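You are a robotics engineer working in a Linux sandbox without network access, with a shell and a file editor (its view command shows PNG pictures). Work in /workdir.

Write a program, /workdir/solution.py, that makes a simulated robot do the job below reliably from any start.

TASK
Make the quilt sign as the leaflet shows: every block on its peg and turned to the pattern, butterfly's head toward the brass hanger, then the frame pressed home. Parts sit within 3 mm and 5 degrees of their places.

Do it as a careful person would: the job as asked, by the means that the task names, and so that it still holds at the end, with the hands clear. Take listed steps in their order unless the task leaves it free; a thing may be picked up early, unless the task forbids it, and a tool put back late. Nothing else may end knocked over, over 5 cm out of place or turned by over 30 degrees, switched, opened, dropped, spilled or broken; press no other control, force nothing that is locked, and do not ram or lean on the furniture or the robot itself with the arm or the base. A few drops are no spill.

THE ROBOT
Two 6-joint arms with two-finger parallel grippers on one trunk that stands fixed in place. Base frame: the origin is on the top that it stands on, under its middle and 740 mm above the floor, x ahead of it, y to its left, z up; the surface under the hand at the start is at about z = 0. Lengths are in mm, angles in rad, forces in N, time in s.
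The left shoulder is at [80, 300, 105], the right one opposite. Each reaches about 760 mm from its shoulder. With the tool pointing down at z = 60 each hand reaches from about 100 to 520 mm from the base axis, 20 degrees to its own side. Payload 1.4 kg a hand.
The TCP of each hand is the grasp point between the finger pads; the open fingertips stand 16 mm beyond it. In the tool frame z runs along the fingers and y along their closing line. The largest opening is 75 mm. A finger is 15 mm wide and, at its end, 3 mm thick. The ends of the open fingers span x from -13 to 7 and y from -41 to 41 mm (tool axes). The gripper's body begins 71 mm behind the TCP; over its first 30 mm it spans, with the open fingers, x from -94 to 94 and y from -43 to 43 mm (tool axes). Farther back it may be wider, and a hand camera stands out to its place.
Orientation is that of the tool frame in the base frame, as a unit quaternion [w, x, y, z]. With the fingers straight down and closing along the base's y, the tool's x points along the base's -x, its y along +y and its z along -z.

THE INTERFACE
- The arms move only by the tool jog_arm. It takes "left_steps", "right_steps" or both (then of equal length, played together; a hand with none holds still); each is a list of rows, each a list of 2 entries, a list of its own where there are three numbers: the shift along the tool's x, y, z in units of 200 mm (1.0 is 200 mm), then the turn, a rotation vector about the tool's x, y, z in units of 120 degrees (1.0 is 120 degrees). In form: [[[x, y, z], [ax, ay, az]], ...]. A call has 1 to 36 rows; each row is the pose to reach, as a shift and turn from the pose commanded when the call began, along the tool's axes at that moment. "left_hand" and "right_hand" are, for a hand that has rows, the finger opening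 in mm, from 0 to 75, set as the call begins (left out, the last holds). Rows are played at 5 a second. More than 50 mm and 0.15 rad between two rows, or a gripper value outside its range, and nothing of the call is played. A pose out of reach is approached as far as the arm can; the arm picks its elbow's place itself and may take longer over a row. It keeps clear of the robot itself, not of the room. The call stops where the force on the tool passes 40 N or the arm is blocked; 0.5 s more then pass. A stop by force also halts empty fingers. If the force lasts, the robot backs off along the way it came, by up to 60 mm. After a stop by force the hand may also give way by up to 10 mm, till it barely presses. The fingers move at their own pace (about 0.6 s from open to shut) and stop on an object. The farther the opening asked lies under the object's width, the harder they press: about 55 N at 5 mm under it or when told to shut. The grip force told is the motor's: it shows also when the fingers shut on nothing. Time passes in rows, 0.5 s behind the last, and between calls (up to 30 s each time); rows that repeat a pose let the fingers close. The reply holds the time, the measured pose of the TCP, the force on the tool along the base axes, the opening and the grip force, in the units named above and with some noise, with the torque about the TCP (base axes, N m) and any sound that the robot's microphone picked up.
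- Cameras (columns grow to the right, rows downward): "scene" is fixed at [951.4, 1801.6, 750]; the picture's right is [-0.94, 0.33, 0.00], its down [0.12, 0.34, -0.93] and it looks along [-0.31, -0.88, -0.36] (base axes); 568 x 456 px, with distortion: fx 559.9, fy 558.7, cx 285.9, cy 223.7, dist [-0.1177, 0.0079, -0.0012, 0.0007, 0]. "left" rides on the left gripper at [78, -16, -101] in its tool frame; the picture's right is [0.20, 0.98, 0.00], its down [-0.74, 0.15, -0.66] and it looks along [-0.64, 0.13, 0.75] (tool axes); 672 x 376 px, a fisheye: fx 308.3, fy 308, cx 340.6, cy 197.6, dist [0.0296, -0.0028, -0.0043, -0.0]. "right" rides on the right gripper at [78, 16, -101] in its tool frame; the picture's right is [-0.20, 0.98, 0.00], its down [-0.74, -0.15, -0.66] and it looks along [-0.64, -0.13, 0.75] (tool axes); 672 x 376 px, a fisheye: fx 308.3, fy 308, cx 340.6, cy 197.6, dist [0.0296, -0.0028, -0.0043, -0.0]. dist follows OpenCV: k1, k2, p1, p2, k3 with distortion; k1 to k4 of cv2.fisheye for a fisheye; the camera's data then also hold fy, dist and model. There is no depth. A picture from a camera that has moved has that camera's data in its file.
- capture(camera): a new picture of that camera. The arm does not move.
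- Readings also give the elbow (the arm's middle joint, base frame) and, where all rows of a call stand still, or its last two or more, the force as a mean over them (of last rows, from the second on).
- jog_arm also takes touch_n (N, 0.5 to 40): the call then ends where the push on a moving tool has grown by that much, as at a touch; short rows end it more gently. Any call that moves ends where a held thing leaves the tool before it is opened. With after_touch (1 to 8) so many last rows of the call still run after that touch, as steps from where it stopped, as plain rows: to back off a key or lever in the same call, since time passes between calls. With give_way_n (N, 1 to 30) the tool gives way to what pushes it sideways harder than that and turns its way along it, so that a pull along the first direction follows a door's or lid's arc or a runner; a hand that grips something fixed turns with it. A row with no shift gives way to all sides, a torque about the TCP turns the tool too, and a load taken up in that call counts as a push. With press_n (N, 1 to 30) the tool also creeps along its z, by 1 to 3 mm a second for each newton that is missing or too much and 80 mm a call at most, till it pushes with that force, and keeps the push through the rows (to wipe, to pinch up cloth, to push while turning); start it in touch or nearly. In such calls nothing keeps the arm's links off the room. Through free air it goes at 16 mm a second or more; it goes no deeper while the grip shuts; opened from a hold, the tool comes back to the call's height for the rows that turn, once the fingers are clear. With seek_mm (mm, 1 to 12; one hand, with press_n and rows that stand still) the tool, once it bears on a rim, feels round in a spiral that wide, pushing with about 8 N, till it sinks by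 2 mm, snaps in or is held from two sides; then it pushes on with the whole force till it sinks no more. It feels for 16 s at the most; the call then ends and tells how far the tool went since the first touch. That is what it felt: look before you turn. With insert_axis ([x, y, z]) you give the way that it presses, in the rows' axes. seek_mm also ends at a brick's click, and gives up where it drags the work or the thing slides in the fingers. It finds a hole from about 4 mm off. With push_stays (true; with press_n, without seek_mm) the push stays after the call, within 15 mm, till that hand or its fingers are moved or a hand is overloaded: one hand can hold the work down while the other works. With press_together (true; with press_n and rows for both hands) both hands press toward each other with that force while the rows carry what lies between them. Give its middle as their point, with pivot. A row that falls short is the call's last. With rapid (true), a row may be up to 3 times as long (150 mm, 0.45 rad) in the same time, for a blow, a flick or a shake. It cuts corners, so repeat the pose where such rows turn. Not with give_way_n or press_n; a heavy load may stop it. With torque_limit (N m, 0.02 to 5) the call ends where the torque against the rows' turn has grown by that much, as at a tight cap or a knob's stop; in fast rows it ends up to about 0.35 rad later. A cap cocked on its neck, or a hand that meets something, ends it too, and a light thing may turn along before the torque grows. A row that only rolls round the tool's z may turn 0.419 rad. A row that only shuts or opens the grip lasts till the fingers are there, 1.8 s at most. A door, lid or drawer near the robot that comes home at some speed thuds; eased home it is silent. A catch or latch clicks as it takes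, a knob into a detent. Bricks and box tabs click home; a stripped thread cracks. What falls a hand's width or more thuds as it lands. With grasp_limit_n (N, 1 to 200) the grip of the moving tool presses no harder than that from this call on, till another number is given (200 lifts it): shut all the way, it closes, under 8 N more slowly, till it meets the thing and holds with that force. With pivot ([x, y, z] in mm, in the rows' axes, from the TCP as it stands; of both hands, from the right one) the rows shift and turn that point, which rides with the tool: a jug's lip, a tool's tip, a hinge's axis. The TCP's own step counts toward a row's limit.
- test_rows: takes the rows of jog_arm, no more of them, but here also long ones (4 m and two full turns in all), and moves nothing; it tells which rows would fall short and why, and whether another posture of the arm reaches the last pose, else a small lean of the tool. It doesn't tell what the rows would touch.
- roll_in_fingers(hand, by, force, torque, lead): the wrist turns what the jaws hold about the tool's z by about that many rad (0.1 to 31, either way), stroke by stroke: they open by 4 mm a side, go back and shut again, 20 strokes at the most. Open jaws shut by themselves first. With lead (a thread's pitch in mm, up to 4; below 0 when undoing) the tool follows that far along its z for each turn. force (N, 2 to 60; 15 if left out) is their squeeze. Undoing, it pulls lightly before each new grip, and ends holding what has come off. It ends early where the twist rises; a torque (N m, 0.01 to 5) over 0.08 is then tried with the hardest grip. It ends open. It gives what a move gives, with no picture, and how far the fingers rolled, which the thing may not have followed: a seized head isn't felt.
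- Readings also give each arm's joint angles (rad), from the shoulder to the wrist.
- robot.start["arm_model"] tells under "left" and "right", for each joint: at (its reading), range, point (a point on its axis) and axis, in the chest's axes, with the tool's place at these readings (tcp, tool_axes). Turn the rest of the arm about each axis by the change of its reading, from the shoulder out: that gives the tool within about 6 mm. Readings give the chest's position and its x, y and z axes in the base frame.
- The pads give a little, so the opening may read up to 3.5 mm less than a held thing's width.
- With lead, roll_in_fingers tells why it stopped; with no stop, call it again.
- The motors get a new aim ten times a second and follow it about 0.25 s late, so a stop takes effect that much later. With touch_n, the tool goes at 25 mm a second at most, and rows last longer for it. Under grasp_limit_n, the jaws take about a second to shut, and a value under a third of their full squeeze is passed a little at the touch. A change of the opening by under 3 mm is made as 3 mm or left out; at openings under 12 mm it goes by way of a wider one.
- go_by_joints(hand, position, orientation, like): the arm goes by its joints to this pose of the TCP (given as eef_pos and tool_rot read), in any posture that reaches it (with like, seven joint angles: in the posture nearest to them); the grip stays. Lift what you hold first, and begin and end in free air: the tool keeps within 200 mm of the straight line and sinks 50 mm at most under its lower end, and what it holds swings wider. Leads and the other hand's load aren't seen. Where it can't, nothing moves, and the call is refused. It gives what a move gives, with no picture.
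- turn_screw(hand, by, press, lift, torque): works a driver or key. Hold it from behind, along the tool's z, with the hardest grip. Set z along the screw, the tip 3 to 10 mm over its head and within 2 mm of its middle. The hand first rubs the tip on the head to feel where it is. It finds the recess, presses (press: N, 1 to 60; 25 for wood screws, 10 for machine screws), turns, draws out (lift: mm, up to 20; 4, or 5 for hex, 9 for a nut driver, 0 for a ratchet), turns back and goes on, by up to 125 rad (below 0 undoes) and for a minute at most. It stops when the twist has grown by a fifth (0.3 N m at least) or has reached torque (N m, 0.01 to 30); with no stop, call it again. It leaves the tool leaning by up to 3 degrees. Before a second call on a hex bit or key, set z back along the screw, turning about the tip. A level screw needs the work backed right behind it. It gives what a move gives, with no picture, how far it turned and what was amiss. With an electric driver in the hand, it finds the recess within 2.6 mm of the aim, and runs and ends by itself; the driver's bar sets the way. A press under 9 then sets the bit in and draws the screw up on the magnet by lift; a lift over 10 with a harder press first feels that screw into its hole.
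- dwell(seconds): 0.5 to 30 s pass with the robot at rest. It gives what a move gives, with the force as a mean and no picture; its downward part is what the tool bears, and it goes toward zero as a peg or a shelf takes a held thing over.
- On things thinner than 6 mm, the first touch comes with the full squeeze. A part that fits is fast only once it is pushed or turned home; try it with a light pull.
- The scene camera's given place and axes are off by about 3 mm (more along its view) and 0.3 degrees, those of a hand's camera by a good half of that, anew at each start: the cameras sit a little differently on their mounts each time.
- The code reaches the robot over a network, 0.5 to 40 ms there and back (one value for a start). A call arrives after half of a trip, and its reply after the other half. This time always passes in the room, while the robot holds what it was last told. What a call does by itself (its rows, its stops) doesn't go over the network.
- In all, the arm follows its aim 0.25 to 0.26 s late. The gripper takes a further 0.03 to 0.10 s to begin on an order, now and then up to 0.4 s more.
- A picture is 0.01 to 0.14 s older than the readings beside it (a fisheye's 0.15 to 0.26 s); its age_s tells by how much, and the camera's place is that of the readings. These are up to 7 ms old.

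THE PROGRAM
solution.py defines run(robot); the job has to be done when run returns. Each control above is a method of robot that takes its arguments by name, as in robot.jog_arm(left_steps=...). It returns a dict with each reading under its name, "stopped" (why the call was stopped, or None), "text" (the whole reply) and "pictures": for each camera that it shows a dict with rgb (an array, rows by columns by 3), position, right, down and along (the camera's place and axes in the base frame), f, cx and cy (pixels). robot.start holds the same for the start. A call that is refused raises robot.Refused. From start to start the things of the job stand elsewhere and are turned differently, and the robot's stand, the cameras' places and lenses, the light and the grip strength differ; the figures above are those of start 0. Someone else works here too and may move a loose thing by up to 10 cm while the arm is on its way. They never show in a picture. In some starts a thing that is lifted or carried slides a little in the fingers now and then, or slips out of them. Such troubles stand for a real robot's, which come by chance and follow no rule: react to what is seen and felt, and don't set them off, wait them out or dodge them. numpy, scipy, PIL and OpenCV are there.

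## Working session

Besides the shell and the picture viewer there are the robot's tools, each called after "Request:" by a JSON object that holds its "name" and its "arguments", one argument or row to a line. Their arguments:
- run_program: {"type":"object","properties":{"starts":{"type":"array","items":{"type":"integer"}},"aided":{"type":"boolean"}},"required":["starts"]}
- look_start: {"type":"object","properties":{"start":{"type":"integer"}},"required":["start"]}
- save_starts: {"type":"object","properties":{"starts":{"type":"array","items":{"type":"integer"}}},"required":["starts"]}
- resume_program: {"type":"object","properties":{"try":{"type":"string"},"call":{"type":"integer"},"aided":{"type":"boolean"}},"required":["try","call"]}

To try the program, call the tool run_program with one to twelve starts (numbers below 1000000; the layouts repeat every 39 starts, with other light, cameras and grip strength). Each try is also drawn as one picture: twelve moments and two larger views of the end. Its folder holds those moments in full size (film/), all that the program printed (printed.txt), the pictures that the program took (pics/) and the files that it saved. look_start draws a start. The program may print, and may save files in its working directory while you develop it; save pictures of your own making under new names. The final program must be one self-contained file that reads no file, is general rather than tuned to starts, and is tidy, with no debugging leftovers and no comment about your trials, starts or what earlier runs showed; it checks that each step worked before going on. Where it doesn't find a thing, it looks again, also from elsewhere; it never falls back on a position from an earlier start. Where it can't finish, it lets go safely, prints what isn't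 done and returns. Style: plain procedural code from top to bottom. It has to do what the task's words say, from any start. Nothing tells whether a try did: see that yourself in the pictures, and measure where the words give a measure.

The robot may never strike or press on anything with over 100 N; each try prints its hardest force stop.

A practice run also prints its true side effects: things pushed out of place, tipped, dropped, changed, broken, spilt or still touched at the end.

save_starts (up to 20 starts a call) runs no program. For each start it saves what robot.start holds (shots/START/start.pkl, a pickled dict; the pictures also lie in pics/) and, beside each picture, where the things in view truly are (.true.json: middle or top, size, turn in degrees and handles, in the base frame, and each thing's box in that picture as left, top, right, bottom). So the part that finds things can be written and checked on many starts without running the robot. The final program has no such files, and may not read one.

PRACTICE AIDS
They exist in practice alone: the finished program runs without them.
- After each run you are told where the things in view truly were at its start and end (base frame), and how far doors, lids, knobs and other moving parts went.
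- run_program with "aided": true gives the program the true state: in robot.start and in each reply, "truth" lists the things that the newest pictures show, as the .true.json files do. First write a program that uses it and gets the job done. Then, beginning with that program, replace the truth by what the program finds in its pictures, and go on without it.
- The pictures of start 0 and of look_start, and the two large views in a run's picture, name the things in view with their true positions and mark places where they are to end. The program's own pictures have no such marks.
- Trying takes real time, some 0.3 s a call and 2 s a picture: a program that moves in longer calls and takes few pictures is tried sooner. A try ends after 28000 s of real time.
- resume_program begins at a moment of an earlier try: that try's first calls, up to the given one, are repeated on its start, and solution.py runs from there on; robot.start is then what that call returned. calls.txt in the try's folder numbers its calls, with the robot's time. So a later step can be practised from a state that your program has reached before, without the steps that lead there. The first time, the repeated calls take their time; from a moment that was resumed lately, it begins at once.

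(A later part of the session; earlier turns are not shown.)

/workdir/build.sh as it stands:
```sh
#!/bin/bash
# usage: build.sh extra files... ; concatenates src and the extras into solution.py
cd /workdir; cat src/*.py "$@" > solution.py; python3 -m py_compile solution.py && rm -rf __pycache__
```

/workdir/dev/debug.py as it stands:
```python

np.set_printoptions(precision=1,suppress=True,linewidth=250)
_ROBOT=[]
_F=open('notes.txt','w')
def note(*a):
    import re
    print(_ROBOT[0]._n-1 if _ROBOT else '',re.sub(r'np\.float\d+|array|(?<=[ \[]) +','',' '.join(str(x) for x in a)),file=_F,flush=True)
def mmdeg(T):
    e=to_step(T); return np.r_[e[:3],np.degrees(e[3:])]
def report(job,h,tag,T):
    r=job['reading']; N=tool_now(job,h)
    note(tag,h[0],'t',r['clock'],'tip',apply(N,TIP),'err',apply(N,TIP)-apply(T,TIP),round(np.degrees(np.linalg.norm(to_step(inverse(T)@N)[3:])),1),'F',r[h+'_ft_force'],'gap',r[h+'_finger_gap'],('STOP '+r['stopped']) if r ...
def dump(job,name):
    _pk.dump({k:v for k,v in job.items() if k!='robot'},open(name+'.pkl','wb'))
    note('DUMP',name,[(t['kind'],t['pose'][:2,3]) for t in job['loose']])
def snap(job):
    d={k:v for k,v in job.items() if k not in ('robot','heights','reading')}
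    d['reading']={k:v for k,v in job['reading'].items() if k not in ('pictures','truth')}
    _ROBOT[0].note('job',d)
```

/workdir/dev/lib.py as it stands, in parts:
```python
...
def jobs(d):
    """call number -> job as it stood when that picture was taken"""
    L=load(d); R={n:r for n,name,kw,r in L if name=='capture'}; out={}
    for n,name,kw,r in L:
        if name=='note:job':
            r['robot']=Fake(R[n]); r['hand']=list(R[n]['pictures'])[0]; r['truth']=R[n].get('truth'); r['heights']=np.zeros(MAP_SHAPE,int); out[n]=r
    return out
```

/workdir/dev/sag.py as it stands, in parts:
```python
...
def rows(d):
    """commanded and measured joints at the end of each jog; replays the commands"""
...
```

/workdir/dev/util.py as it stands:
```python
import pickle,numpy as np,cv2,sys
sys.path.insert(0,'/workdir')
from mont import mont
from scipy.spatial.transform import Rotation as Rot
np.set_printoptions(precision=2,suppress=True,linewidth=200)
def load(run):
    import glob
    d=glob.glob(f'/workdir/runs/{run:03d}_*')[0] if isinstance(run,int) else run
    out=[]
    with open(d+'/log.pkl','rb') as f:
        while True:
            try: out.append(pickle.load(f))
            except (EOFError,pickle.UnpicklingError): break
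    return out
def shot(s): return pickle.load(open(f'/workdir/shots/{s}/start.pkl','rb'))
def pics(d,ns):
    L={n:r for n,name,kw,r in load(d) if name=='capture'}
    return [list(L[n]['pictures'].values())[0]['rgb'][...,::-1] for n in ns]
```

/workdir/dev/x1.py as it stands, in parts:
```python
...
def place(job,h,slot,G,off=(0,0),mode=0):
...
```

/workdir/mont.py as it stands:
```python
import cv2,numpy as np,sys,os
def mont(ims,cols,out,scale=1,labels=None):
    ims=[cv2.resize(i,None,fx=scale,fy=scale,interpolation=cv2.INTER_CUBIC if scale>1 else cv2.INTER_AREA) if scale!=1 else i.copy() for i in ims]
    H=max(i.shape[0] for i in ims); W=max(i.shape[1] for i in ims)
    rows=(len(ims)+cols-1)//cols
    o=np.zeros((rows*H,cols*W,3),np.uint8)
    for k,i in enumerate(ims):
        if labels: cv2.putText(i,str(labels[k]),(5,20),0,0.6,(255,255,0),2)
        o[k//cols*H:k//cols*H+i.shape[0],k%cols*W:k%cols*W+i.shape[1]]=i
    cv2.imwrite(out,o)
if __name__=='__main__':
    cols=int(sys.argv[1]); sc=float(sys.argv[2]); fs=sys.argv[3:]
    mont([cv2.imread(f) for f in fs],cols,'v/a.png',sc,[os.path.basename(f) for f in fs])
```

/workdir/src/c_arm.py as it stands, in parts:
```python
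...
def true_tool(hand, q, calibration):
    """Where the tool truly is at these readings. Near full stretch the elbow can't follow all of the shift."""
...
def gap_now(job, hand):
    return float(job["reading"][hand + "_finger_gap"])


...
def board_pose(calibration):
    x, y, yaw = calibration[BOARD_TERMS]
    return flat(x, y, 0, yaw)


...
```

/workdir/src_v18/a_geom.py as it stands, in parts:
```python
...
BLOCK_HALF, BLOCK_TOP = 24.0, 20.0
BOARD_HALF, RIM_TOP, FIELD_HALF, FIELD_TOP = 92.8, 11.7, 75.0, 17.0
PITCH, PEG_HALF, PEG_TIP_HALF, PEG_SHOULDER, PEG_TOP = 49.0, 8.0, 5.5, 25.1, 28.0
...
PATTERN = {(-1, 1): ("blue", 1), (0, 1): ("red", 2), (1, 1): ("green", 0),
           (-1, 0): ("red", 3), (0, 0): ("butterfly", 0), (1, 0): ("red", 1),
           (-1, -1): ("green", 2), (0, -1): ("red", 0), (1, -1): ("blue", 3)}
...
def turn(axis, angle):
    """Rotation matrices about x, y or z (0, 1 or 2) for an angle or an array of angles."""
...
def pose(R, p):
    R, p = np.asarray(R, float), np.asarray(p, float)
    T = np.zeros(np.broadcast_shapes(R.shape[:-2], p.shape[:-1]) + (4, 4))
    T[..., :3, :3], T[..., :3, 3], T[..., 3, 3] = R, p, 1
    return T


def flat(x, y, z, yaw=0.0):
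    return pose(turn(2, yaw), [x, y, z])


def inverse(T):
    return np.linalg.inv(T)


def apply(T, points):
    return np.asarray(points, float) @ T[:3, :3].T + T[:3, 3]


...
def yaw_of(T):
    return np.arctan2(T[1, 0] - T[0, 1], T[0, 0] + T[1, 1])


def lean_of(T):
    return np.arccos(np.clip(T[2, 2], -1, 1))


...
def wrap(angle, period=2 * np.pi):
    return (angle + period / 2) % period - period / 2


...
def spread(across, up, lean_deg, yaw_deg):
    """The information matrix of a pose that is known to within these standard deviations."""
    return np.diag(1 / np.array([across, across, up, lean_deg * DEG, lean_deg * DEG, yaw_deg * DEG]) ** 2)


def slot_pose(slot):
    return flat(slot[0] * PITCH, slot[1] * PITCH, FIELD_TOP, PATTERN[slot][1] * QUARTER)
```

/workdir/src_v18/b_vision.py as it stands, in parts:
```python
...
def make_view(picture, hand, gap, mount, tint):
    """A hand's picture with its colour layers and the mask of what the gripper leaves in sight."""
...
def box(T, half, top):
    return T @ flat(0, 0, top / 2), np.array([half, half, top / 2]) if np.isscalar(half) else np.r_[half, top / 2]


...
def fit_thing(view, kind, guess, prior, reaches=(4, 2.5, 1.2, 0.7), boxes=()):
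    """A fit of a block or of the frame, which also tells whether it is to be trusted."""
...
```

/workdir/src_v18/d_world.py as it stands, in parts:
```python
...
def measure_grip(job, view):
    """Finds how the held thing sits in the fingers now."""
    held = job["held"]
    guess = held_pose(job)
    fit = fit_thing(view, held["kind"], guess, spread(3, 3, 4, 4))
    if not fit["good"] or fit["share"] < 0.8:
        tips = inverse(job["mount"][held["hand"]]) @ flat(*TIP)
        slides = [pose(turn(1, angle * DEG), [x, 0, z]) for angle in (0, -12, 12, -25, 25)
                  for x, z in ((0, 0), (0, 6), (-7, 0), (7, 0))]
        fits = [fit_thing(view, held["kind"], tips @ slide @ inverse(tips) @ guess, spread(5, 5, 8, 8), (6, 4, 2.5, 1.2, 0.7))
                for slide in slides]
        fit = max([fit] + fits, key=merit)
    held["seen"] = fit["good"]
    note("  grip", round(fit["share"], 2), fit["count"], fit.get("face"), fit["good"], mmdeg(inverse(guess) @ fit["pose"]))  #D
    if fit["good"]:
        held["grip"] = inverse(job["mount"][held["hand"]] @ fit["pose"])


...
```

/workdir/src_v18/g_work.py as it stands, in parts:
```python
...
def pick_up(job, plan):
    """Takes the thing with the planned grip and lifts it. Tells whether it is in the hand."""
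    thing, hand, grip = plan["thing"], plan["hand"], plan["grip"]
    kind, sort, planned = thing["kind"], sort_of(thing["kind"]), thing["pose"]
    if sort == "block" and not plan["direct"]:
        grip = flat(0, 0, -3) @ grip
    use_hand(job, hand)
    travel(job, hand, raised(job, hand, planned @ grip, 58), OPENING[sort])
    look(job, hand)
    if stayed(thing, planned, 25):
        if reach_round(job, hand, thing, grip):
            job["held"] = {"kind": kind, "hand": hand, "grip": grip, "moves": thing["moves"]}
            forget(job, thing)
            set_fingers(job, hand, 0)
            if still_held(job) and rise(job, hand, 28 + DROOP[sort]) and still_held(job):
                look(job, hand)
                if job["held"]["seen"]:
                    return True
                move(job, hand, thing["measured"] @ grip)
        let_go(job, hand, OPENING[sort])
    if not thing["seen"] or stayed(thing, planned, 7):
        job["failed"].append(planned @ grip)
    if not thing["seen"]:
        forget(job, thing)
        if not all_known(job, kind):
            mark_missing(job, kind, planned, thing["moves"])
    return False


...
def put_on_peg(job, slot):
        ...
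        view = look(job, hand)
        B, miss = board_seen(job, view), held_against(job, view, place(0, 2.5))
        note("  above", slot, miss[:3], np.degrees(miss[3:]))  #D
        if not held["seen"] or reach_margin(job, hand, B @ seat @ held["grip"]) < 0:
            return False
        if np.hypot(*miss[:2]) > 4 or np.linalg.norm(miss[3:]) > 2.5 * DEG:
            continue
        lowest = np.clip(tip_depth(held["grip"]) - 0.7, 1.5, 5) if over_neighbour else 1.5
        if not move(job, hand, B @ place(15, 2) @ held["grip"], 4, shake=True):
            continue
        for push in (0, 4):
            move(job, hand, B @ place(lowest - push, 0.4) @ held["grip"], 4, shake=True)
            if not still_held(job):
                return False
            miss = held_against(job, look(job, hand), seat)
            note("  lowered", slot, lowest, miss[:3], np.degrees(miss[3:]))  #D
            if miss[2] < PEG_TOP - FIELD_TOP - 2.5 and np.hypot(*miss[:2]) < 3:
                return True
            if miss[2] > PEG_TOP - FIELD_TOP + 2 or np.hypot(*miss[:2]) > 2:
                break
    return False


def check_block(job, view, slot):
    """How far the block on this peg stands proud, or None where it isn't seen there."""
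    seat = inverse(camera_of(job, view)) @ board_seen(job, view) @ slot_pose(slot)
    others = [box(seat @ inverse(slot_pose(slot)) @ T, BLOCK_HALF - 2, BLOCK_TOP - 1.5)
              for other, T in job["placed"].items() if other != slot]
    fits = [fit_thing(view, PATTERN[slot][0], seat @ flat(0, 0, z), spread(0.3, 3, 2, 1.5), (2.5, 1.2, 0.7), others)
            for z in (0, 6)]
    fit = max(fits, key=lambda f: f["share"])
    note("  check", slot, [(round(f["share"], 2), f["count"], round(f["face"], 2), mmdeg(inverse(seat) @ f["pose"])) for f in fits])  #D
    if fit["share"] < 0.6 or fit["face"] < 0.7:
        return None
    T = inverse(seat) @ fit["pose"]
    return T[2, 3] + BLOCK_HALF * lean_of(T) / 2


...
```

```bash
cd /workdir/dev && cat > t_ck2.py <<'E'
from lib import *
data=pickle.load(open('ck.pkl','rb')); rows=[]
for x in data:
    view=make_view(*x['args']); slot=x['slot']; r=[]
    for off in (np.eye(4),flat(0,0,-4),flat(0,0,-9),inverse(flat(24,0,0)@pose(turn(1,0.12),[0,0,0])@flat(-24,0,0))):
        seat=x['B']@slot_pose(slot)@off
        others=[box(x['B']@T,BLOCK_HALF-2,BLOCK_TOP-1.5) for o,T in x['placed'].items() if o!=slot]
        home=fit_thing(view,PATTERN[slot][0],seat,spread(0.25,0.15,0.15,0.5),(1.6,1.1,0.7),others)
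        fits=[fit_thing(view,PATTERN[slot][0],seat@flat(0,0,z),spread(0.3,3,2,1.5),(2.5,1.2,0.7),others) for z in (0,6)]
        f=max(fits,key=lambda f:f['share']); T=inverse(seat)@f['pose']; Th=inverse(seat)@home['pose']
        r.append([home['share'],home['face'],f['share'],f['face'],T[2,3]+24*lean_of(T)/2,np.hypot(*Th[:2,3]),Th[2,3]+24*lean_of(Th)/2,home['count']])
    rows.append(r)
R=np.array(rows); np.save('ck2.npy',R)
for k in range(4):
    print(k); print(np.percentile(R[:,k],[0,2,10,50,90,98,100],axis=0).T)
bad=R[:,0,4]>2.5
for x,r in zip(data,R):
    if r[0,4]>2.5 or r[0,0]<0.65: print(x['d'],x['n'],x['slot'],x['single'],x['seen'],r[0])
E
time python3 t_ck2.py
```

```text
0
[[ 0.65  0.73  0.81  0.94  1.    1.    1.  ]
 [ 0.    0.    1.    1.    1.04  1.07  1.09]
 [ 0.67  0.74  0.81  0.96  1.    1.    1.  ]
 [ 0.    0.    1.    1.    1.    1.08  1.12]
 [-2.1  -1.77 -1.21 -0.1   3.89  6.17 11.8 ]
 [ 0.03  0.08  0.17  0.35  0.65  0.85  0.98]
 [-0.32 -0.25 -0.17 -0.05  0.07  0.15  0.26]
 [ 8.   20.58 41.   54.   66.   79.7  86.  ]]
1
[[ 0.    0.12  0.36  0.73  0.95  1.    1.  ]
 [ 0.    0.    1.    1.    1.    1.11  1.17]
 [ 0.74  0.8   0.84  0.96  1.    1.    1.  ]
 [ 0.    0.    1.    1.    1.02  1.08  1.13]
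 [ 0.71  2.01  2.67  3.67  5.39  7.8   8.67]
 [ 0.    0.03  0.31  0.97  1.44  1.63  1.7 ]
 [-0.1  -0.06  0.04  0.28  0.41  0.49  0.57]
 [ 0.    5.72 18.   40.   62.   78.14 83.  ]]
2
[[ 0.    0.    0.09  0.23  0.44  0.6   1.  ]
 [ 0.    0.    0.56  0.91  1.    1.    1.  ]
 [ 0.57  0.63  0.8   0.96  1.    1.    1.  ]
 [ 0.    0.    1.    1.    1.03  1.08  1.13]
 [ 4.25  6.72  7.63  8.66 10.42 11.43 12.65]
 [ 0.    0.    0.05  0.36  1.04  1.5   1.57]
 [-0.1  -0.02 -0.01  0.02  0.12  0.21  0.23]
 [ 0.    0.    6.   13.   22.   30.   34.  ]]
3
[[ 0.    0.14  0.23  0.44  0.72  0.93  1.  ]
 [ 0.    0.    0.94  1.    1.    1.14  1.19]
 [ 0.56  0.74  0.81  0.96  1.    1.    1.  ]
 [ 0.    0.    1.    1.    1.03  1.08  1.12]
 [-0.23  1.98  2.67  3.7   6.44  9.35 11.07]
 [ 0.    0.04  0.15  0.59  1.43  1.85  1.93]
 [-0.18 -0.07 -0.02  0.07  0.16  0.23  0.4 ]
 [ 0.    6.    9.   22.   41.   51.   54.  ]]
018_start16 180 (1, 0) True True [ 0.65  1.    0.89  1.    3.42  0.23  0.14 46.  ]
018_start16 190 (1, 0) True True [ 0.65  1.    0.96  1.    3.87  0.18  0.18 35.  ]
018_start16 309 (1, 0) False True [ 0.73  1.    0.67  1.    6.04  0.32 -0.08 35.  ]
018_start18 169 (1, 0) True True [ 0.92  1.    0.83  0.99  8.36  0.17  0.1  51.  ]
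018_start18 288 (1, 0) False True [ 0.74  1.    0.81  1.    4.01  0.54  0.   31.  ]
018_start19 76 (0, 1) True True [ 0.91  1.    0.95  1.    2.65  0.17 -0.02 60.  ]
018_start19 221 (1, 0) True True [ 0.81  1.    0.83  1.    4.45  0.43 -0.05 54.  ]
018_start19 231 (1, 0) True True [ 0.81  1.    0.93  1.    4.3   0.6   0.02 44.  ]
018_start19 241 (1, 0) True True [ 0.87  1.    0.98  1.    4.46  0.64  0.04 47.  ]
018_start20 245 (0, 1) False True [ 1.    1.    0.91  1.    3.41  0.25 -0.   46.  ]
018_start20 245 (1, 0) False True [ 0.98  1.    0.93  1.    5.    0.18 -0.01 45.  ]
018_start29 245 (1, 0) True True [ 0.96  1.    0.94  0.99  8.74  0.43 -0.03 55.  ]
018_start29 255 (1, 0) True True [ 0.81  1.    0.83  1.    2.85  0.26  0.01 44.  ]
018_start29 370 (0, 1) False True [ 0.8   1.    0.78  1.    5.06  0.36 -0.14 43.  ]
018_start29 370 (-1, 0) False True [ 0.84  1.    0.74  1.    4.27  0.51 -0.03 42.  ]
018_start29 370 (0, -1) False True [ 0.98  1.    0.88  1.    4.73  0.31 -0.04 49.  ]
018_start33 138 (0, 0) True True [ 0.83  1.07  0.88  0.91  4.06  0.4  -0.18 78.  ]
018_start33 305 (1, 0) False True [ 0.83  1.    0.96  1.    3.92  0.07 -0.03 40.  ]
018_start33 305 (0, -1) False True [ 0.74  1.    0.84  1.    3.91  0.44  0.03 37.  ]
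018_start33 308 (1, 0) False True [ 0.96  1.    0.81  1.    5.98  0.29 -0.04 52.  ]
018_start33 311 (1, 0) True True [ 0.98  1.    0.76  1.    4.87  0.24 -0.03 48.  ]
021_start19 162 (0, 0) True True [ 0.73  1.07  0.83  0.93  4.17  0.45 -0.09 73.  ]
021_start19 214 (1, 0) True True [ 1.    1.    0.89  0.96 11.8   0.6   0.05 57.  ]
021_start19 224 (1, 0) True True [ 1.    1.    0.81  1.    5.95  0.52 -0.11 54.  ]
021_start19 326 (1, 0) False True [ 1.    1.    0.86  1.    7.64  0.03 -0.02 43.  ]
021_start27 286 (1, 0) False True [ 0.85  1.    0.74  1.    4.22  0.18 -0.04 46.  ]
021_start27 286 (0, -1) False True [ 1.    1.    0.78  1.    7.    0.43 -0.03 51.  ]
021_start28 322 (0, -1) True True [ 0.91  1.    0.81  1.    3.71  0.67 -0.05 58.  ]
021_start28 356 (-1, 0) False True [ 0.73  1.    0.9   1.    2.7   0.33  0.08 38.  ]
021_start28 356 (0, 0) False True [ 0.84  1.04  0.89  1.01  3.04  0.89 -0.04 66.  ]
021_start32 316 (1, 0) False True [ 1.    1.    0.84  1.    3.97  0.33 -0.16 44.  ]
021_start34 291 (0, -1) True True [ 0.97  1.    0.94  1.    3.85  0.26  0.03 63.  ]
021_start34 364 (0, 1) False True [ 0.9   1.    0.74  1.    4.09  0.2  -0.06 51.  ]
021_start34 367 (0, 1) True True [ 0.98  1.    0.82  1.    3.6   0.42 -0.08 53.  ]
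/021_start8 354 (0, -1) False True [ 1.    1.    0.69  1.    5.95  0.42 -0.05 44.  ]
real	0m42.568s
user	0m41.720s
sys	0m0.165s
```

```bash
cd /workdir && python3 - <<'E'
p='src/g_work.py'; s=open(p).read()
old=s[s.index('    fits = [fit_thing(view, PATTERN[slot][0], seat @ flat(0, 0, z), spread(0.3, 3, 2, 1.5)'):s.index('    note("  check"')]
s=s.replace(old,'''    home = fit_thing(view, PATTERN[slot][0], seat, spread(0.25, 0.15, 0.15, 0.5), (1.6, 1.1, 0.7), others)
    fits = [fit_thing(view, PATTERN[slot][0], seat @ flat(0, 0, z), spread(0.3, 3, 2, 1.5), (2.5, 1.2, 0.7), others)
            for z in (0, 6)]
    fit = max([home] + fits, key=lambda f: f["share"] + 0.15 * (f is home))
''').replace('''for f in fits])  #D
    if fit["share"] < 0.6 or fit["face"]''','''for f in [home] + fits])  #D
    if fit["share"] < 0.6 or fit["face"]''')
open(p,'w').write(s)
p='src/d_world.py'; s=open(p).read()
s=s.replace('''    fit = fit_thing(view, held["kind"], guess, spread(3, 3, 4, 4))
    if not fit["good"] or fit["share"] < 0.8:
''','''    fit = fit_thing(view, held["kind"], guess, spread(3, 3, 4, 4))
    if held["seen"]:
        unmoved = fit_thing(view, held["kind"], guess, spread(0.3, 0.3, 0.5, 0.5), (1.2, 0.7))
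        fit = unmoved if unmoved["good"] and unmoved["share"] > fit["share"] - 0.05 else fit
    if not fit["good"] or fit["share"] < 0.8:
''')
open(p,'w').write(s)
p='src/g_work.py'; s=open(p).read()
s=s.replace('''"grip": grip, "moves": thing["moves"]}''','''"grip": grip, "moves": thing["moves"], "seen": False}''')
open(p,'w').write(s)
E
awk '$1>=334 && $1<=358' runs/021_start34/notes.txt | cut -c1-200; echo; awk '$1>=109 && $1<=124' runs/021_start8/notes.txt | cut -c1-200
```

```text
334 rise l t 673.7 tip [450.3 251.3 39.7] err [0.2 0.6 -6.9] 0.4 F [-0.1, -1.0, -1.5] gap 46.8 
335  grip 0.91 49 1.0 True [-0.4 0.2 -3.2 0.8 -0.5 -0.3]
335  board left False None
335  way cost 8.1
337 travel l t 679.1 tip [212.5 137.6 74.1] err [0.2 -2.4 -1.1] 1.5 F [2.5, -1.9, 1.2] gap 46.8 
338 move l t 682.9 tip [213.2 138.9 62.1] err [0.9 -1.1 0.9] 0.3 F [0.7, -0.3, -0.5] gap 46.8 
339  grip 0.98 49 1.0 True [0. -0.6 -0.1 -1.6 -0.1 0.7]
339  board left True ((0.89), np.int64(173), ([0.5, 0.4, 0.8, 0.1, -0.2, -0.2]))
339  above (1, -1) [-1.4 -0.8 27.9] [-1.8 0.1 0.8]
340 move l t 687.7 tip [211.8 140.6 48.6] err [-1.2 0.5 -0.4] 0.3 F [-0.4, -0.8, -0.8] gap 46.8 
341 move l t 691.8 tip [213.5 139.5 43.4] err [-1.7 -0.6 7.6] 0.3 F [0.1, -1.1, 6.6] gap 46.8 
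342  grip 1.0 52 1.0 True [0.1 0.5 0.1 1.2 -0.2 -0.5]
342  board left True ((0.91), np.int64(182), ([-1. , 0.1, 0.1, -0.2, -0.3, 0.1]))
342  lowered (1, -1) 1.8081612205460333 [1.6 3.3 9.7] [1.2 0.2 -0.6]
343 move l t 696.4 tip [212.6 140.5 61.4] err [0.2 0.3 -0.5] 0.2 F [-0.4, 0.4, -0.4] gap 46.8 
344  grip 0.99 50 1.0 True [-0.1 -0.6 -0.1 -1.6 0. 0.6]
344  board left True ((0.91), np.int64(179), ([-0.6, -0.3, 0.2, -0.1, -0.1, -0.1]))
344  above (1, -1) [-0.2 -0.5 27.7] [-1.7 -0. 0.7]
345 move l t 701.2 tip [213.7 139.1 48.2] err [0.7 -1.3 -0.5] 0.3 F [0.6, -1.1, -0.5] gap 46.8 
346 move l t 705.3 tip [213.5 140.4 43.4] err [-1.8 0. 7.8] 0.3 F [-0.2, 0.4, 5.6] gap 46.8 
347  grip 0.99 50 1.0 True [-0.1 0.2 -0.2 0.7 0.1 -0.3]
347  board left True ((0.91), np.int64(185), ([-0.5, 0.9, 0.3, 0.1, -0.2, -0. ]))
347  lowered (1, -1) 1.8639864435731293 [2.5 2.1 9.4] [0.9 0.1 -0.3]
348 move l t 709.9 tip [212.8 139.5 62.3] err [0.5 -1. 0.4] 0.1 F [0.1, -1.3, 0.3] gap 46.8 
349  grip 0.95 48 1.0 True [0.1 -0.2 0.1 -0.7 -0.2 0.3]
349  board left True ((0.9), np.int64(176), ([-1. , -0.2, 0.3, -0. , -0.1, 0. ]))
349  above (1, -1) [-1. 0.7 28.4] [-0.5 -0.1 0.2]
350 move l t 714.6 tip [212.8 140.8 49. ] err [-0.5 0.2 0.2] 0.3 F [-0.1, 1.2, -0.9] gap 46.8 
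351 move l t 718.7 tip [212.4 140.3 43.1] err [-3.2 -0.2 7.5] 0.5 F [-1.3, 1.7, 5.3] gap 46.8 
352  grip 1.0 52 1.0 True [-0. 0.4 0.1 1.2 0.1 -0.5]
352  board left True ((0.93), np.int64(189), ([0.9, 0.4, 0. , 0.1, -0.1, -0.3]))
352  lowered (1, -1) 1.7784483342375312 [2.6 1.9 9.7] [1.5 0.4 -0.4]
353 move l t 723.3 tip [212.9 140.5 61.6] err [0.2 -0.1 -0.1] 0.4 F [1.5, -1.6, 0.0] gap 46.8 
354  grip 0.98 49 1.0 True [0. -0.4 -0. -1. -0.1 0.4]
354  board left True ((0.89), np.int64(174), ([-0.7, -0.4, 0.2, 0. , -0.1, 0.1]))
354  above (1, -1) [-0.4 -0.5 27.8] [-0.8 -0. 0.6]
355 move l t 728.0 tip [212.5 140.3 48.3] err [-0.6 -0.2 -0.4] 0.4 F [-1.5, 0.4, -1.2] gap 46.8 
356 move l t 732.2 tip [216. 140.3 36.8] err [0.6 -0.1 1.3] 0.4 F [-0.3, 0.8, 0.8] gap 46.8 
357  grip 0.92 49 1.0 True [-0.1 0.4 -0.1 1.1 0.1 -0.5]
357  board left True ((0.91), np.int64(184), ([-0.1, -0.3, -0.1, -0.1, -0.1, -0. ]))
357  lowered (1, -1) 1.8039598425555676 [-0.5 0. 3.2] [0.9 0.6 -0.5]
358 fingers l t 734.4 tip [216.1 140.1 36.8] err [0. 0. 0.] 0.0 F [0.0, 0.9, 0.6] gap 56.8 

109  grip 0.99 50 1.0 True [-0.3 0.1 1.8 0.5 0.8 0.2]
109  board right False None
109  way cost 7.2
111 travel r t 205.7 tip [356.8 -202.7 66.6] err [3. -0.2 -3.6] 0.7 F [4.1, 0.1, 0.2] gap 47.0 
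112 move r t 209.4 tip [354.7 -203. 55.4] err [0.9 -0.5 -0.8] 0.2 F [0.7, 0.5, -0.2] gap 47.0 
113  grip 0.95 49 1.0 True [0.1 -0. 0. 0.1 -0. -0.1]
113  board right True ((0.9), np.int64(131), ([-0.2, 0. , 0.6, 0.2, 0.1, 0. ]))
113  above (1, 1) [0.7 1. 26.5] [0. -0.3 -0.2]
114 move r t 214.2 tip [353.4 -203.3 43.4] err [-0.5 -1.4 -0.4] 0.2 F [-0.7, -0.2, -1.4] gap 47.0 
115 move r t 218.1 tip [354.4 -200.8 36.6] err [0.5 -0.5 2.7] 0.5 F [0.5, 1.0, 1.4] gap 47.0 
116  grip 0.98 51 1.0 True [-0.1 0. 0. -0. 0.2 0.1]
116  board right True ((0.88), np.int64(132), ([-0.2, 0.2, -0.4, 0.1, 0. , 0.1]))
116  lowered (1, 1) 5.0 [0.9 0.5 8.7] [0.5 0.2 0.2]
117 move r t 222.4 tip [354.1 -200.1 36.7] err [0.3 0.3 6.9] 0.6 F [1.3, -0.1, 2.3] gap 47.0 
118  grip 0.98 51 1.0 True [-0. 0. -0. -0.1 -0. -0. ]
118  board right True ((0.9), np.int64(138), ([-0.8, -0.1, -0.2, 0.1, -0. , 0.1]))
118  lowered (1, 1) 5.0 [0.9 0.6 8.6] [0.5 0.2 0.1]
119 move r t 226.9 tip [352.7 -202.6 55. ] err [-1. -0. -1.8] 0.3 F [0.0, -0.9, -0.4] gap 47.0 
120  grip 1.0 52 1.0 True [0.3 0.1 -1.3 0.5 -0.6 -0.3]
120  board right True ((0.91), np.int64(138), ([0.7, -0.4, -0. , -0.1, -0.1, -0.1]))
120  above (1, 1) [-0.3 -0.6 25.5] [0.4 -0.6 -0.2]
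121 move r t 231.6 tip [353.2 -202.1 45.1] err [-0.2 0.2 0.5] 0.4 F [-0.1, -0.1, -0.1] gap 47.0 
122 move r t 235.5 tip [354.3 -200.2 37.2] err [0.9 0.5 2.6] 0.6 F [-1.4, -0.4, -0.9] gap 47.0 
123  grip 0.98 52 1.0 True [-0.2 0. 0. -0. 0.3 0.2]
123  board right True ((0.93), np.int64(144), ([-0.2, 0.1, -0. , 0.1, 0. , 0. ]))
123  lowered (1, 1) 5.0 [0.4 0.6 7.7] [0.4 0.4 -0. ]
124 fingers r t 237.4 tip [354.3 -200.2 37.2] err [0. 0. 0.] 0.0 F [-0.9, -1.5, -0.1] gap 57.0 
```

```bash
cd /workdir && python3 - <<'E'
p='src/g_work.py'; s=open(p).read()
s=s.replace('B @ place(15, 2) @ held["grip"]','B @ place(15, 1.2) @ held["grip"]')
s=s.replace('''            if miss[2] < PEG_TOP - FIELD_TOP - 2.5 and np.hypot(*miss[:2]) < 3:
''','''            if miss[2] < PEG_SHOULDER - FIELD_TOP + (1.3 if np.hypot(*miss[:2]) < 1.3 else 0.4) and np.hypot(*miss[:2]) < 3:
''')
open(p,'w').write(s)
E
cat > dev/fault.py <<'E'

_follow=follow; _FS={'rng':None,'episode':None,'mode':None,'n':0,'frames':0}
def follow(job,hand,joints,gap=None):
    S=_FS
    if S['rng'] is None: S['rng']=np.random.default_rng(int(abs(job['robot'].start['left_eef_pos'][0]*1000+job['robot'].start['right_eef_pos'][1]*10)))
    rng=S['rng']; held=job['held']
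    if not held or gap is not None or not held['seen']: return _follow(job,hand,joints,gap)
    if S['episode'] is not held:
        S['episode']=held; fr=held['kind']=='frame'
        S['mode']=rng.choice(['board','board','board','end']) if (S['frames']<2 if fr else rng.random()<0.5 and S['n']<6) else None
    if S['mode']:
        joints=np.asarray(joints); P=(inverse(board_pose(job['calibration']))@true_tool(hand,joints,job['calibration'])@inverse(held['grip']))[:,:3,3]
        over=np.where(abs(P[:,:2]).max(1)<(190 if held['kind']=='frame' else 105))[0]
        if len(over):
            k=over[-1] if S['mode']=='end' else rng.choice(over)
            if not _follow(job,hand,joints[:k+1]): return False
            _follow(job,hand,[joints[k]]*3,gap_now(job,hand)+9); _follow(job,hand,[joints[k]]*4,0)
            job['command'][hand]=joints[k]
            note('FAULT',held['kind'],P[k]); S['mode']=None; S['frames' if held['kind']=='frame' else 'n']+=1
            return False
    return _follow(job,hand,joints,gap)
E
./build.sh dev/logwrap.py dev/debug.py dev/fault.py
```

```text
(no output)
```

Request:
{"name": "run_program", "arguments": {
  "starts": [3,21,35,26],
  "aided": true
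}}

```text
start 3: the program ran to its end; ended at 740 s after 452 calls; force stops 0; side effects: none; picture: runs/022_start3/film.png
truly, at the start (base frame, mm): blue quilt block middle [467.0, 422.0, 10.0], turned 36.0 degrees; red quilt block middle [486.0, 559.0, 10.0], turned -34.0 degrees; green quilt block middle [292.0, 385.0, 10.0], turned 131.0 degrees; red quilt block middle [213.0, 98.0, 10.0], turned 26.0 degrees; butterfly block middle [327.0, 465.0, 10.0], turned 10.0 degrees; red quilt block middle [308.0, -50.0, 10.0], turned 172.0 degrees; green quilt block middle [238.0, -97.0, 10.0], turned 151.0 degrees; red quilt block middle [513.0, 273.0, 10.0], turned -9.0 degrees; blue quilt block middle [636.0, 285.0, 10.0], turned -116.0 degrees; quilt sign frame middle [537.0, -21.0, 17.0], turned 36.0 degrees; red enamel paint can middle [375.0, -276.0, 37.0], turned -136.0 degrees; blue enamel paint can middle [293.0, -329.0, 37.0], turned -148.0 degrees; quilt sign board middle [368.0, 197.0, 14.0], turned -135.0 degrees; green enamel paint can middle [244.0, -414.0, 37.0], turned -119.0 degrees; clay pot middle [368.0, -622.0, 55.0], turned 45.0 degrees; daisy spinner leaflet middle [814.0, -248.0, 133.0], turned 45.0 degrees
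truly, at the end (base frame, mm): blue quilt block middle [426.0, 208.0, 27.0], turned -45.0 degrees; red quilt block middle [486.0, 559.0, 10.0], turned -34.0 degrees; green quilt block middle [358.0, 139.0, 27.0], turned -135.0 degrees; red quilt block middle [392.0, 174.0, 27.0], turned 45.0 degrees; butterfly block middle [358.0, 209.0, 27.0], turned -135.0 degrees; red quilt block middle [323.0, 173.0, 27.0], turned -45.0 degrees; green quilt block middle [284.0, 89.0, 24.0], turned -175.0 degrees; red quilt block middle [392.0, 243.0, 27.0], turned 135.0 degrees; blue quilt block middle [636.0, 285.0, 10.0], turned -116.0 degrees; quilt sign frame middle [537.0, -21.0, 17.0], turned 36.0 degrees; green enamel paint can middle [244.0, -414.0, 37.0], turned -119.0 degrees; blue enamel paint can middle [293.0, -329.0, 37.0], turned -148.0 degrees; red enamel paint can middle [375.0, -276.0, 37.0], turned -136.0 degrees; clay pot middle [368.0, -622.0, 55.0], turned 45.0 degrees; quilt sign board middle [369.0, 197.0, 14.0], turned -135.0 degrees
Not done: the green block of row 3, column 1 and all steps after it.

start 21: the program ran to its end; ended at 1226 s after 670 calls; force stops 0; side effects: none; picture: runs/022_start21/film.png
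truly, at the start (base frame, mm): blue quilt block middle [458.0, 262.0, 10.0], turned 63.0 degrees; red quilt block middle [592.0, 307.0, 10.0], turned 59.0 degrees; green quilt block middle [285.0, 393.0, 10.0], turned -36.0 degrees; red quilt block middle [188.0, -123.0, 10.0], turned 81.0 degrees; butterfly block middle [451.0, 445.0, 10.0], turned -76.0 degrees; red quilt block middle [268.0, -212.0, 10.0], turned 98.0 degrees; green quilt block middle [121.0, 112.0, 10.0], turned 50.0 degrees; red quilt block middle [548.0, 235.0, 10.0], turned 159.0 degrees; blue quilt block middle [218.0, -14.0, 10.0], turned -177.0 degrees; quilt sign frame middle [487.0, -17.0, 17.0], turned -146.0 degrees; red enamel paint can middle [304.0, -346.0, 37.0], turned -136.0 degrees; quilt sign board middle [298.0, 127.0, 14.0], turned -135.0 degrees; blue enamel paint can middle [223.0, -400.0, 37.0], turned -148.0 degrees; green enamel paint can middle [173.0, -484.0, 37.0], turned -119.0 degrees; daisy spinner leaflet middle [743.0, -319.0, 133.0], turned 45.0 degrees; clay pot middle [297.0, -693.0, 55.0], turned 45.0 degrees
truly, at the end (base frame, mm): blue quilt block middle [355.0, 139.0, 27.0], turned -45.0 degrees; red quilt block middle [592.0, 307.0, 10.0], turned 59.0 degrees; green quilt block middle [285.0, 393.0, 10.0], turned -36.0 degrees; red quilt block middle [321.0, 104.0, 27.0], turned 46.0 degrees; butterfly block middle [451.0, 445.0, 10.0], turned -76.0 degrees; red quilt block middle [321.0, 103.0, 47.0], turned 46.0 degrees; green quilt block middle [121.0, 112.0, 10.0], turned 50.0 degrees; red quilt block middle [548.0, 235.0, 10.0], turned 159.0 degrees; blue quilt block middle [218.0, -14.0, 10.0], turned -177.0 degrees; quilt sign frame middle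 [487.0, -17.0, 17.0], turned -146.0 degrees; blue enamel paint can middle [223.0, -400.0, 37.0], turned -148.0 degrees; green enamel paint can middle [173.0, -484.0, 37.0], turned -119.0 degrees; red enamel paint can middle [304.0, -346.0, 37.0], turned -136.0 degrees; clay pot middle [297.0, -693.0, 55.0], turned 45.0 degrees; quilt sign board middle [298.0, 127.0, 14.0], turned -135.0 degrees
Not done: the red block of row 1, column 2 and all steps after it.

start 35: the program ran to its end; ended at 1101 s after 508 calls; force stops 1, the hardest at 40 N; side effects: none; picture: runs/022_start35/film.png
truly, at the start (base frame, mm): blue quilt block middle [326.0, 352.0, 10.0], turned -163.0 degrees; red quilt block middle [228.0, 321.0, 10.0], turned 156.0 degrees; green quilt block middle [539.0, 394.0, 10.0], turned -163.0 degrees; red quilt block middle [202.0, -47.0, 10.0], turned 15.0 degrees; butterfly block middle [377.0, 438.0, 10.0], turned 93.0 degrees; red quilt block middle [250.0, -113.0, 10.0], turned -18.0 degrees; green quilt block middle [168.0, 39.0, 10.0], turned 106.0 degrees; red quilt block middle [568.0, 190.0, 10.0], turned 89.0 degrees; blue quilt block middle [428.0, 311.0, 10.0], turned -40.0 degrees; quilt sign frame middle [465.0, -89.0, 17.0], turned -157.0 degrees; red enamel paint can middle [304.0, -346.0, 37.0], turned -136.0 degrees; quilt sign board middle [298.0, 127.0, 14.0], turned -135.0 degrees; blue enamel paint can middle [223.0, -400.0, 37.0], turned -148.0 degrees; green enamel paint can middle [173.0, -484.0, 37.0], turned -119.0 degrees; daisy spinner leaflet middle [743.0, -319.0, 133.0], turned 45.0 degrees; quilt sign leaflet middle [781.0, 143.0, 133.0], turned -140.0 degrees
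truly, at the end (base frame, mm): blue quilt block middle [357.0, 138.0, 27.0], turned -45.0 degrees; red quilt block middle [323.0, 173.0, 27.0], turned 135.0 degrees; green quilt block middle [539.0, 394.0, 10.0], turned -163.0 degrees; red quilt block middle [322.0, 104.0, 27.0], turned 45.0 degrees; butterfly block middle [287.0, 138.0, 27.0], turned -135.0 degrees; red quilt block middle [252.0, -118.0, 10.0], turned -16.0 degrees; green quilt block middle [287.0, 68.0, 27.0], turned -135.0 degrees; red quilt block middle [568.0, 190.0, 10.0], turned 89.0 degrees; blue quilt block middle [400.0, 66.0, 13.0], turned -11.0 degrees; quilt sign frame middle [465.0, -89.0, 17.0], turned -157.0 degrees; blue enamel paint can middle [223.0, -400.0, 37.0], turned -148.0 degrees; red enamel paint can middle [304.0, -346.0, 37.0], turned -136.0 degrees; green enamel paint can middle [173.0, -484.0, 37.0], turned -119.0 degrees; clay pot middle [297.0, -693.0, 55.0], turned 45.0 degrees; quilt sign board middle [299.0, 127.0, 14.0], turned -135.0 degrees
Not done: the butterfly block of row 2, column 2 and all steps after it.

start 26: the program ran to its end; ended at 1127 s after 652 calls; force stops 0; side effects: none; picture: runs/022_start26/film.png
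truly, at the start (base frame, mm): blue quilt block middle [129.0, 121.0, 10.0], turned 28.0 degrees; red quilt block middle [222.0, 120.0, 10.0], turned -138.0 degrees; green quilt block middle [350.0, 42.0, 10.0], turned -165.0 degrees; red quilt block middle [531.0, -296.0, 10.0], turned -98.0 degrees; butterfly block middle [434.0, 62.0, 10.0], turned -61.0 degrees; red quilt block middle [340.0, -254.0, 10.0], turned 55.0 degrees; green quilt block middle [335.0, -335.0, 10.0], turned -19.0 degrees; red quilt block middle [152.0, 15.0, 10.0], turned -126.0 degrees; blue quilt block middle [432.0, 154.0, 10.0], turned -76.0 degrees; quilt sign frame middle [575.0, -86.0, 17.0], turned -93.0 degrees; quilt sign leaflet middle [633.0, 267.0, 133.0], turned -90.0 degrees; quilt sign board middle [321.0, -100.0, 14.0], turned -90.0 degrees; red enamel paint can middle [660.0, -430.0, 37.0], turned -91.0 degrees; blue enamel paint can middle [640.0, -525.0, 37.0], turned -103.0 degrees; green enamel paint can middle [665.0, -620.0, 37.0], turned -74.0 degrees
truly, at the end (base frame, mm): red quilt block middle [305.0, -149.0, 27.0], turned 0.0 degrees; green quilt block middle [256.0, -51.0, 27.0], turned 90.0 degrees; red quilt block middle [257.0, -99.0, 27.0], turned -90.0 degrees; green quilt block middle [354.0, -149.0, 27.0], turned -91.0 degrees; blue quilt block middle [166.0, -117.0, 10.0], turned -25.0 degrees; quilt sign frame middle [575.0, -86.0, 17.0], turned -93.0 degrees; quilt sign board middle [321.0, -100.0, 14.0], turned -90.0 degrees
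Not done: the blue block of row 3, column 3 and all steps after it.
```

```bash
cd /workdir; python3 dev/dig.py 022 | cut -c1-900
```

```text
== 022_start21

28 (-1,1) |28 bl l0 c1 457,260: p f47 aL2 f57 k
51 (0,1) |51 re l0 c1 185,-125: pp f47  FAULT@69 LOST@70 f72  M74- M77- M80- M83- M86- M89-s M92-s RESYNC@94 M96-s M99-s M104-s M107-s M110-s M113+ |113 re l0~ c1 278,59:  M121- M124- M127- M130- M135-s M138-s M141-s M144-s M149-s M152-s M155-s M158-s M161-s M164-s M167-s M170-s M175+ |175 re l0~ c1 278,60:  M183- M186- M189- M192- M197-s M200-s M203-s M206-s M211-s M214-s M217-s M220-s M223-s M226-s M229-s M232-s M237+ |237 re l0~ c4 277,58:  M245- M248- M251- M254- M259-s M262-s M265-s M268-s M273-s M276-s M279-s M282-s M285-s M288-s M291-s M294-s M299+ |299 re l0~ c4 278,58:  M307- M310- M313- M316- M321-s M324-s M327-s M330-s M335-s M338-s M341-s M344-s M347-s M350-s M353-s M356-s M361+ |361 re l10~ c4 277,58:  M369- M372- M375- M378+ |378 re l10~ c4 253,-109:  M384- M389- M392- M397- M400-s M403-s M406-s M409-s M414-s M417-s M420-s M423-s M426-s M429-sss M434-s M437-s M440-s M443-s 
== 022_start26

28 (-1,1) |28 bl r0 c1 130,120: p f47  FAULT@41 LOST@42 f72  M46+ |46 bl l10~ c4 326,-4: p f47  FAULT@61 LOST@62 f72  M66- M69+ |69 bl l10~ c4 325,4: pp f47 aL4 f57 k
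92 (0,1) |92 re r0 c1 341,-254: pp f47 aL8 f57 k
117 (1,1) |117 gr r0 c1 336,-335: p f47 aL7 f57 k
138 (-1,0) |138 re r0 c1 151,12: p f47 aL0 f57 k
159 (0,0) |159 bu l10 c4 435,62: pp f47 aL7 f57 k
184 (1,0) |184 re r0 c3 222,120: pp f47 aL7 f57 k
209 (-1,-1) |209 gr l0 c1 356,58: p f47 aL7 f57 k
232 (0,-1) |232 re r0 c2 523,-286: pp f47  FAULT@250 LOST@251 f72  M255+ |255 re r0~ c0 291,-108: ppp f0  LOST@266 f72  M270+ |270 re r0~ c1 293,-89: p f47 aL6 f57 k
291 (1,-1) |291 bl l0> c6 432,153: p f47  f72  |312 bl r0 c1 300,99:  f72  |324 bl l0> c5 287,162: p f47  f72  |345 bl r0 c1 250,101: p f47  FAULT@360 LOST@361 f72  M365- M368- M371- M374- M377- M380-s M383-s M386-s M389-s M394-s M397-s M400-s M403-s M406-s M409-s M412-s M415-s M420-s M423-s M426-s M429-s M432-s M435-s M438-s M441-s M444-s M447-s M450-s M455-s M458-s M461-s M464-s M467-s M470-ssssssssssssssssssssssssssssssssssssssssssssssssssssssss
== 022_start3

28 (-1,1) |28 bl l0 c1 470,423: pp f47 aL2 f57 k
53 (0,1) |53 re l0 c1 214,96: pp f47 aL10aL6 f57 k
81 (1,1) |81 gr l0 c1 236,-101: p f47  FAULT@95 LOST@96 f72  M100- M103- M106- M109- M112- M115-s M118-s M121-s M124-s M129-s M132-s M135-s M138-s M141-ssss M146-s M149-s M152-s M155-s M158-s M161-s M164-s M167-s M170-s M173-s M176-s M181-s M184-s M187-s M190-s M193-s M196- |196 gr l0 c1 292,385: pp f47  FAULT@214 LOST@215 f72  M219+k
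220 (-1,0) |220 re l0 c1 513,275: p f47 aL7 f57 k
243 (0,0) |243 bu l0 c1 327,465:  |246 bu l0 c1 374,424: p f47 aL6 f57 k
267 (1,0) |267 re l0 c1 309,-51: p f47 aL7 f57 k
288 (-1,-1)ssssssssssssssssssssssssssssssssssssssssssssssssssssssss
== 022_start35

28 (-1,1) |28 bl l0 c1 426,308: pp f47  FAULT@45 LOST@46 f72  M50+ |50 bl l10~ c4 361,69: pp f47  FAULT@65 LOST@66 f72  M70- |73 bl l0 c1 322,347: p f47 aL2 f57 k
94 (0,1) |94 re l0 c1 201,-50: p f47  FAULT@107 LOST@108 f72  M112+ |112 re l0~ c4 300,99: pp f47  FAULT@127 LOST@128 f72  M132+ |132 re l0~ c0 317,96: p f47 aaL1 f57 k
155 (1,1) |155 gr l0 c1 166,36: p f47  FAULT@168 LOST@169 f72  |173 gr l0 c1 231,-60: pp f47 aL3 f57 k
196 (-1,0) |196 re l0 c1 227,319: p f47 aL5 f57 k
217 (0,0) |217 bu l0 c2 376,436: p f47  FAULT@231 LOST@232 f72  M236+ |236 bu l0~ c0 290,139: pppp f72  |260 bu l0~ c5 285,140: pppp f72  |281 bu l0~ c8 287,137:  STOP286 f72  |290 bu l10~ c10 286,137: pppp f72  |314 bu l10~ c9 285,139: pppp f72  |338 bu l0~ c7 285,133: pppp f72  |362 bu l10~ c9 284,140: pppp f72  |386 bu l0~ c13 286,136: pppp f72  |408 bu l0~ c14 286,137: pppp f72  |432 bu l20~ c15 286,138: pppp f72  |456 bu l10~ c13 285,140: pppp f72  |480 bu r20~ c14 284,140: pppp f72 
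```

```bash
cd /workdir; cat > dev/t_dr.py <<'E'
from lib import *
import re
for d in sorted(glob.glob('/workdir/runs/'+sys.argv[1]+'*')):
    J=jobs(d); print(d)
    for l in open(d+'/notes.txt'):
        if 'FAULT' in l or ' LOST' in l and '--lost' in sys.argv:
            n=int(l.split()[0]); k=min(m for m in J if m>n); job=J[k]; B=board_pose(job['calibration']); kind=l.split()[2]
            ts=[t for t in job['truth'] if t['name'].startswith(kind) or kind=='frame' and 'frame' in t['name']]
            o=[]
            for t in ts:
                p=apply(inverse(B),t['centre'])
                if abs(p[:2]).max()<200 and not any(np.hypot(*(p[:2]-T[:2,3]))<3 and abs(p[2]-27)<1 for T in job['placed'].values()): o.append((p.round().tolist(),round(wrap(t['yaw']-np.degrees(yaw_of(B)),360)),t['tilt']))
            print('  ',l.strip(),'->',k,o)
E
cd dev; python3 t_dr.py 022; cat p1.py
```

```text
/workdir/runs/022_start21
   69 FAULT red [2.5 49. 59. ] -> 74 [([25.0, 48.0, 41.0], 109, 90)]
   555 FAULT red [2.5 49. 59. ] -> 560 [([-1.0, 48.0, 27.0], 179, 0), ([4.0, 48.0, 47.0], 180, 0)]
   624 FAULT red [9. 60.6 66.2] -> 629 [([-1.0, 49.0, 27.0], 180, 0), ([10.0, 60.0, 47.0], 179, 0)]
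   645 FAULT red [2.5 49. 59. ] -> 650 [([-1.0, 48.0, 27.0], -179, 0), ([2.0, 42.0, 47.0], -178, 0)]
   663 FAULT red [2.5 49. 59. ] -> 668 [([-1.0, 48.0, 27.0], -179, 0), ([-1.0, 49.0, 47.0], -179, 0)]
/workdir/runs/022_start26
   41 FAULT blue [-83.7 25.9 55.9] -> 46 [([-101.0, 22.0, 20.0], 78, 21)]
   61 FAULT blue [-89.7 27.4 49.5] -> 66 [([-109.0, 19.0, 17.0], 89, 19)]
   250 FAULT red [7.2 -15. 64.5] -> 255 [([6.0, -13.0, 47.0], -3, 0)]
   360 FAULT blue [51.5 -51.5 59. ] -> 365 [([17.0, -140.0, 10.0], 65, 180)]
/workdir/runs/022_start3
   95 FAULT green [51.5 49. 59. ] -> 100 [([-79.0, -171.0, 10.0], -94, 0), ([138.0, 36.0, 24.0], -41, 90)]
   214 FAULT green [51.5 49. 59. ] -> 219 [([48.0, 50.0, 27.0], 0, 0), ([137.0, 37.0, 24.0], -41, 90)]
/workdir/runs/022_start35
   45 FAULT blue [-49. 49. 59.] -> 50 [([-180.0, -124.0, 10.0], -28, 0), ([-6.0, 102.0, 20.0], 177, 14)]
   65 FAULT blue [-36.3 72.4 51.5] -> 70 [([-180.0, -124.0, 10.0], -28, 0), ([-29.0, 129.0, 13.0], 123, 6)]
   107 FAULT red [2.5 49. 59. ] -> 112 [([-89.0, -172.0, 10.0], -69, 0), ([19.0, 33.0, 34.0], -170, 16)]
   127 FAULT red [2.5 49. 59. ] -> 132 [([-89.0, -172.0, 10.0], -69, 0), ([9.0, 51.0, 35.0], -153, 20)]
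   168 FAULT green [56.2 45.3 58.5] -> 173 [([176.0, 97.0, 10.0], 66, 0)]
   231 FAULT butterfly [2.5 -2.5 59. ] -> 236 [([-0.0, -1.0, 27.0], 0, 0)]
from util import *
import sys
d=sys.argv[1]; ns=[int(a) for a in sys.argv[4:]]
mont(pics('/workdir/runs/'+d,ns),int(sys.argv[2]),'/workdir/v/a.png',float(sys.argv[3]),ns)
```

```bash
cd /workdir && ls runs | tr '\n' ' '; echo; grep -l -E "left the tool|leaves|slipped|slid" runs/*/calls.txt runs/*/notes.txt 2>/dev/null; grep -n -B6 -A3 " LOST" runs/01[0-8]*/notes.txt runs/021*/notes.txt | cut -c1-260 | head -70
```

```text
003_start32 004_start0 005_start0 006_start0 006_start12 006_start13 006_start39 006_start6 007_start0 008_start0 009_start0 010_start0 011_start0 012_start0 013_start0 013_start1 013_start4 013_start7 014_start0 015_start0 016_start14 016_start16 016_start17 016_start18 016_start2 016_start8 017_start16 018_start16 018_start18 018_start19 018_start20 018_start29 018_start33 019_start0 020_start0 021_start19 021_start27 021_start28 021_start32 021_start34 021_start8 022_start21 022_start26 022_start3 022_start35 
runs/016_start14/notes.txt
runs/016_start14/notes.txt-99-70 fingers r t 146.6 tip [389.2 -273.6 14.4] err [0. 0. 0.] 0.0 F [-1.1, -0.2, -0.4] gap 47.0 
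runs/016_start14/notes.txt-100-71 rise r t 148.3 tip [387.9 -273.3 41.1] err [-1.3 0.3 -7.3] 0.9 F [-0.3, -0.3, -2.3] gap 47.0 
runs/016_start14/notes.txt-101-72  grip 0.9 45 1.0 True [-0.6 -0.5 -2. 0.6 1. 0.2]
runs/016_start14/notes.txt-102-72  board right 0.98 92 True [0.5 -0.2 0.1 0. -0.2 0.1]
runs/016_start14/notes.txt-103-72  way cost 6.6
runs/016_start14/notes.txt-104-73 travel r t 150.9 tip [381.3 -242. 63.3] err [30. -138.5 -10.8] 63.3 F [0.7, 0.1, -0.4] gap 0.0 STOP stopped in row 5 (right hand): the held thing left the tool; the commanded pose is now the measured one ['stopped in row 5 (ri
runs/016_start14/notes.txt:105:73 LOST red
runs/016_start14/notes.txt-106-74 fingers r t 152.7 tip [381.3 -242. 63.3] err [0. 0. 0.] 0.0 F [1.2, 0.5, 0.6] gap 71.6 
runs/016_start14/notes.txt-107-75 rise r t 155.0 tip [381.5 -242.2 125.3] err [0.3 -0.1 -3. ] 0.3 F [-0.9, -0.7, -1.9] gap 71.6 
runs/016_start14/notes.txt-108-76  board right 0.98 152 True [0.3 -0.5 0.1 -0.1 -0.1 0.1]
--
runs/018_start18/notes.txt-290-228 fingers l t 434.6 tip [614.1 31.2 11.8] err [0. 0. 0.] 0.0 F [-3.2, 1.8, -1.0] gap 47.2 
runs/018_start18/notes.txt-291-230 rise l t 437.2 tip [613.1 31.4 47.2] err [-1.1 0.2 1.4] 0.2 F [-4.9, 1.0, -1.8] gap 47.2 
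runs/018_start18/notes.txt-292-231  grip 0.8 34 1.0 True [0. 0.5 -0.6 0.6 -0.5 12.6]
runs/018_start18/notes.txt-293-231  board left False None
runs/018_start18/notes.txt-294-231  way cost 56.4
runs/018_start18/notes.txt-295-233 travel l t 441.6 tip [537.6 87. 72.3] err [37.9 -113.2 29.8] 10.7 F [-0.3, 0.6, -0.9] gap 0.0 
runs/018_start18/notes.txt:296:233 LOST blue
runs/018_start18/notes.txt-297-234 fingers l t 443.4 tip [537.6 87. 72.3] err [0. 0. 0.] 0.0 F [-1.3, 0.7, -0.5] gap 71.8 
runs/018_start18/notes.txt-298-236 rise l t 446.5 tip [537.7 86.5 139.8] err [0.1 -0.5 2.5] 0.5 F [-3.4, 2.3, -2.3] gap 71.8 
runs/018_start18/notes.txt-299-237  board left False None
```

```bash
cd /workdir/dev && python3 - <<'E'
from util import *
ims=pics('/workdir/runs/022_start21',[74,113])+pics('/workdir/runs/022_start26',[365,368])+pics('/workdir/runs/022_start3',[100,106])+pics('/workdir/runs/022_start35',[70,236])
mont(ims,2,'/workdir/v/a.png',1.0,['21/74','21/113','26/365','26/368','3/100','3/106','35/70','35/236'])
E
```

```text
(no output)
```

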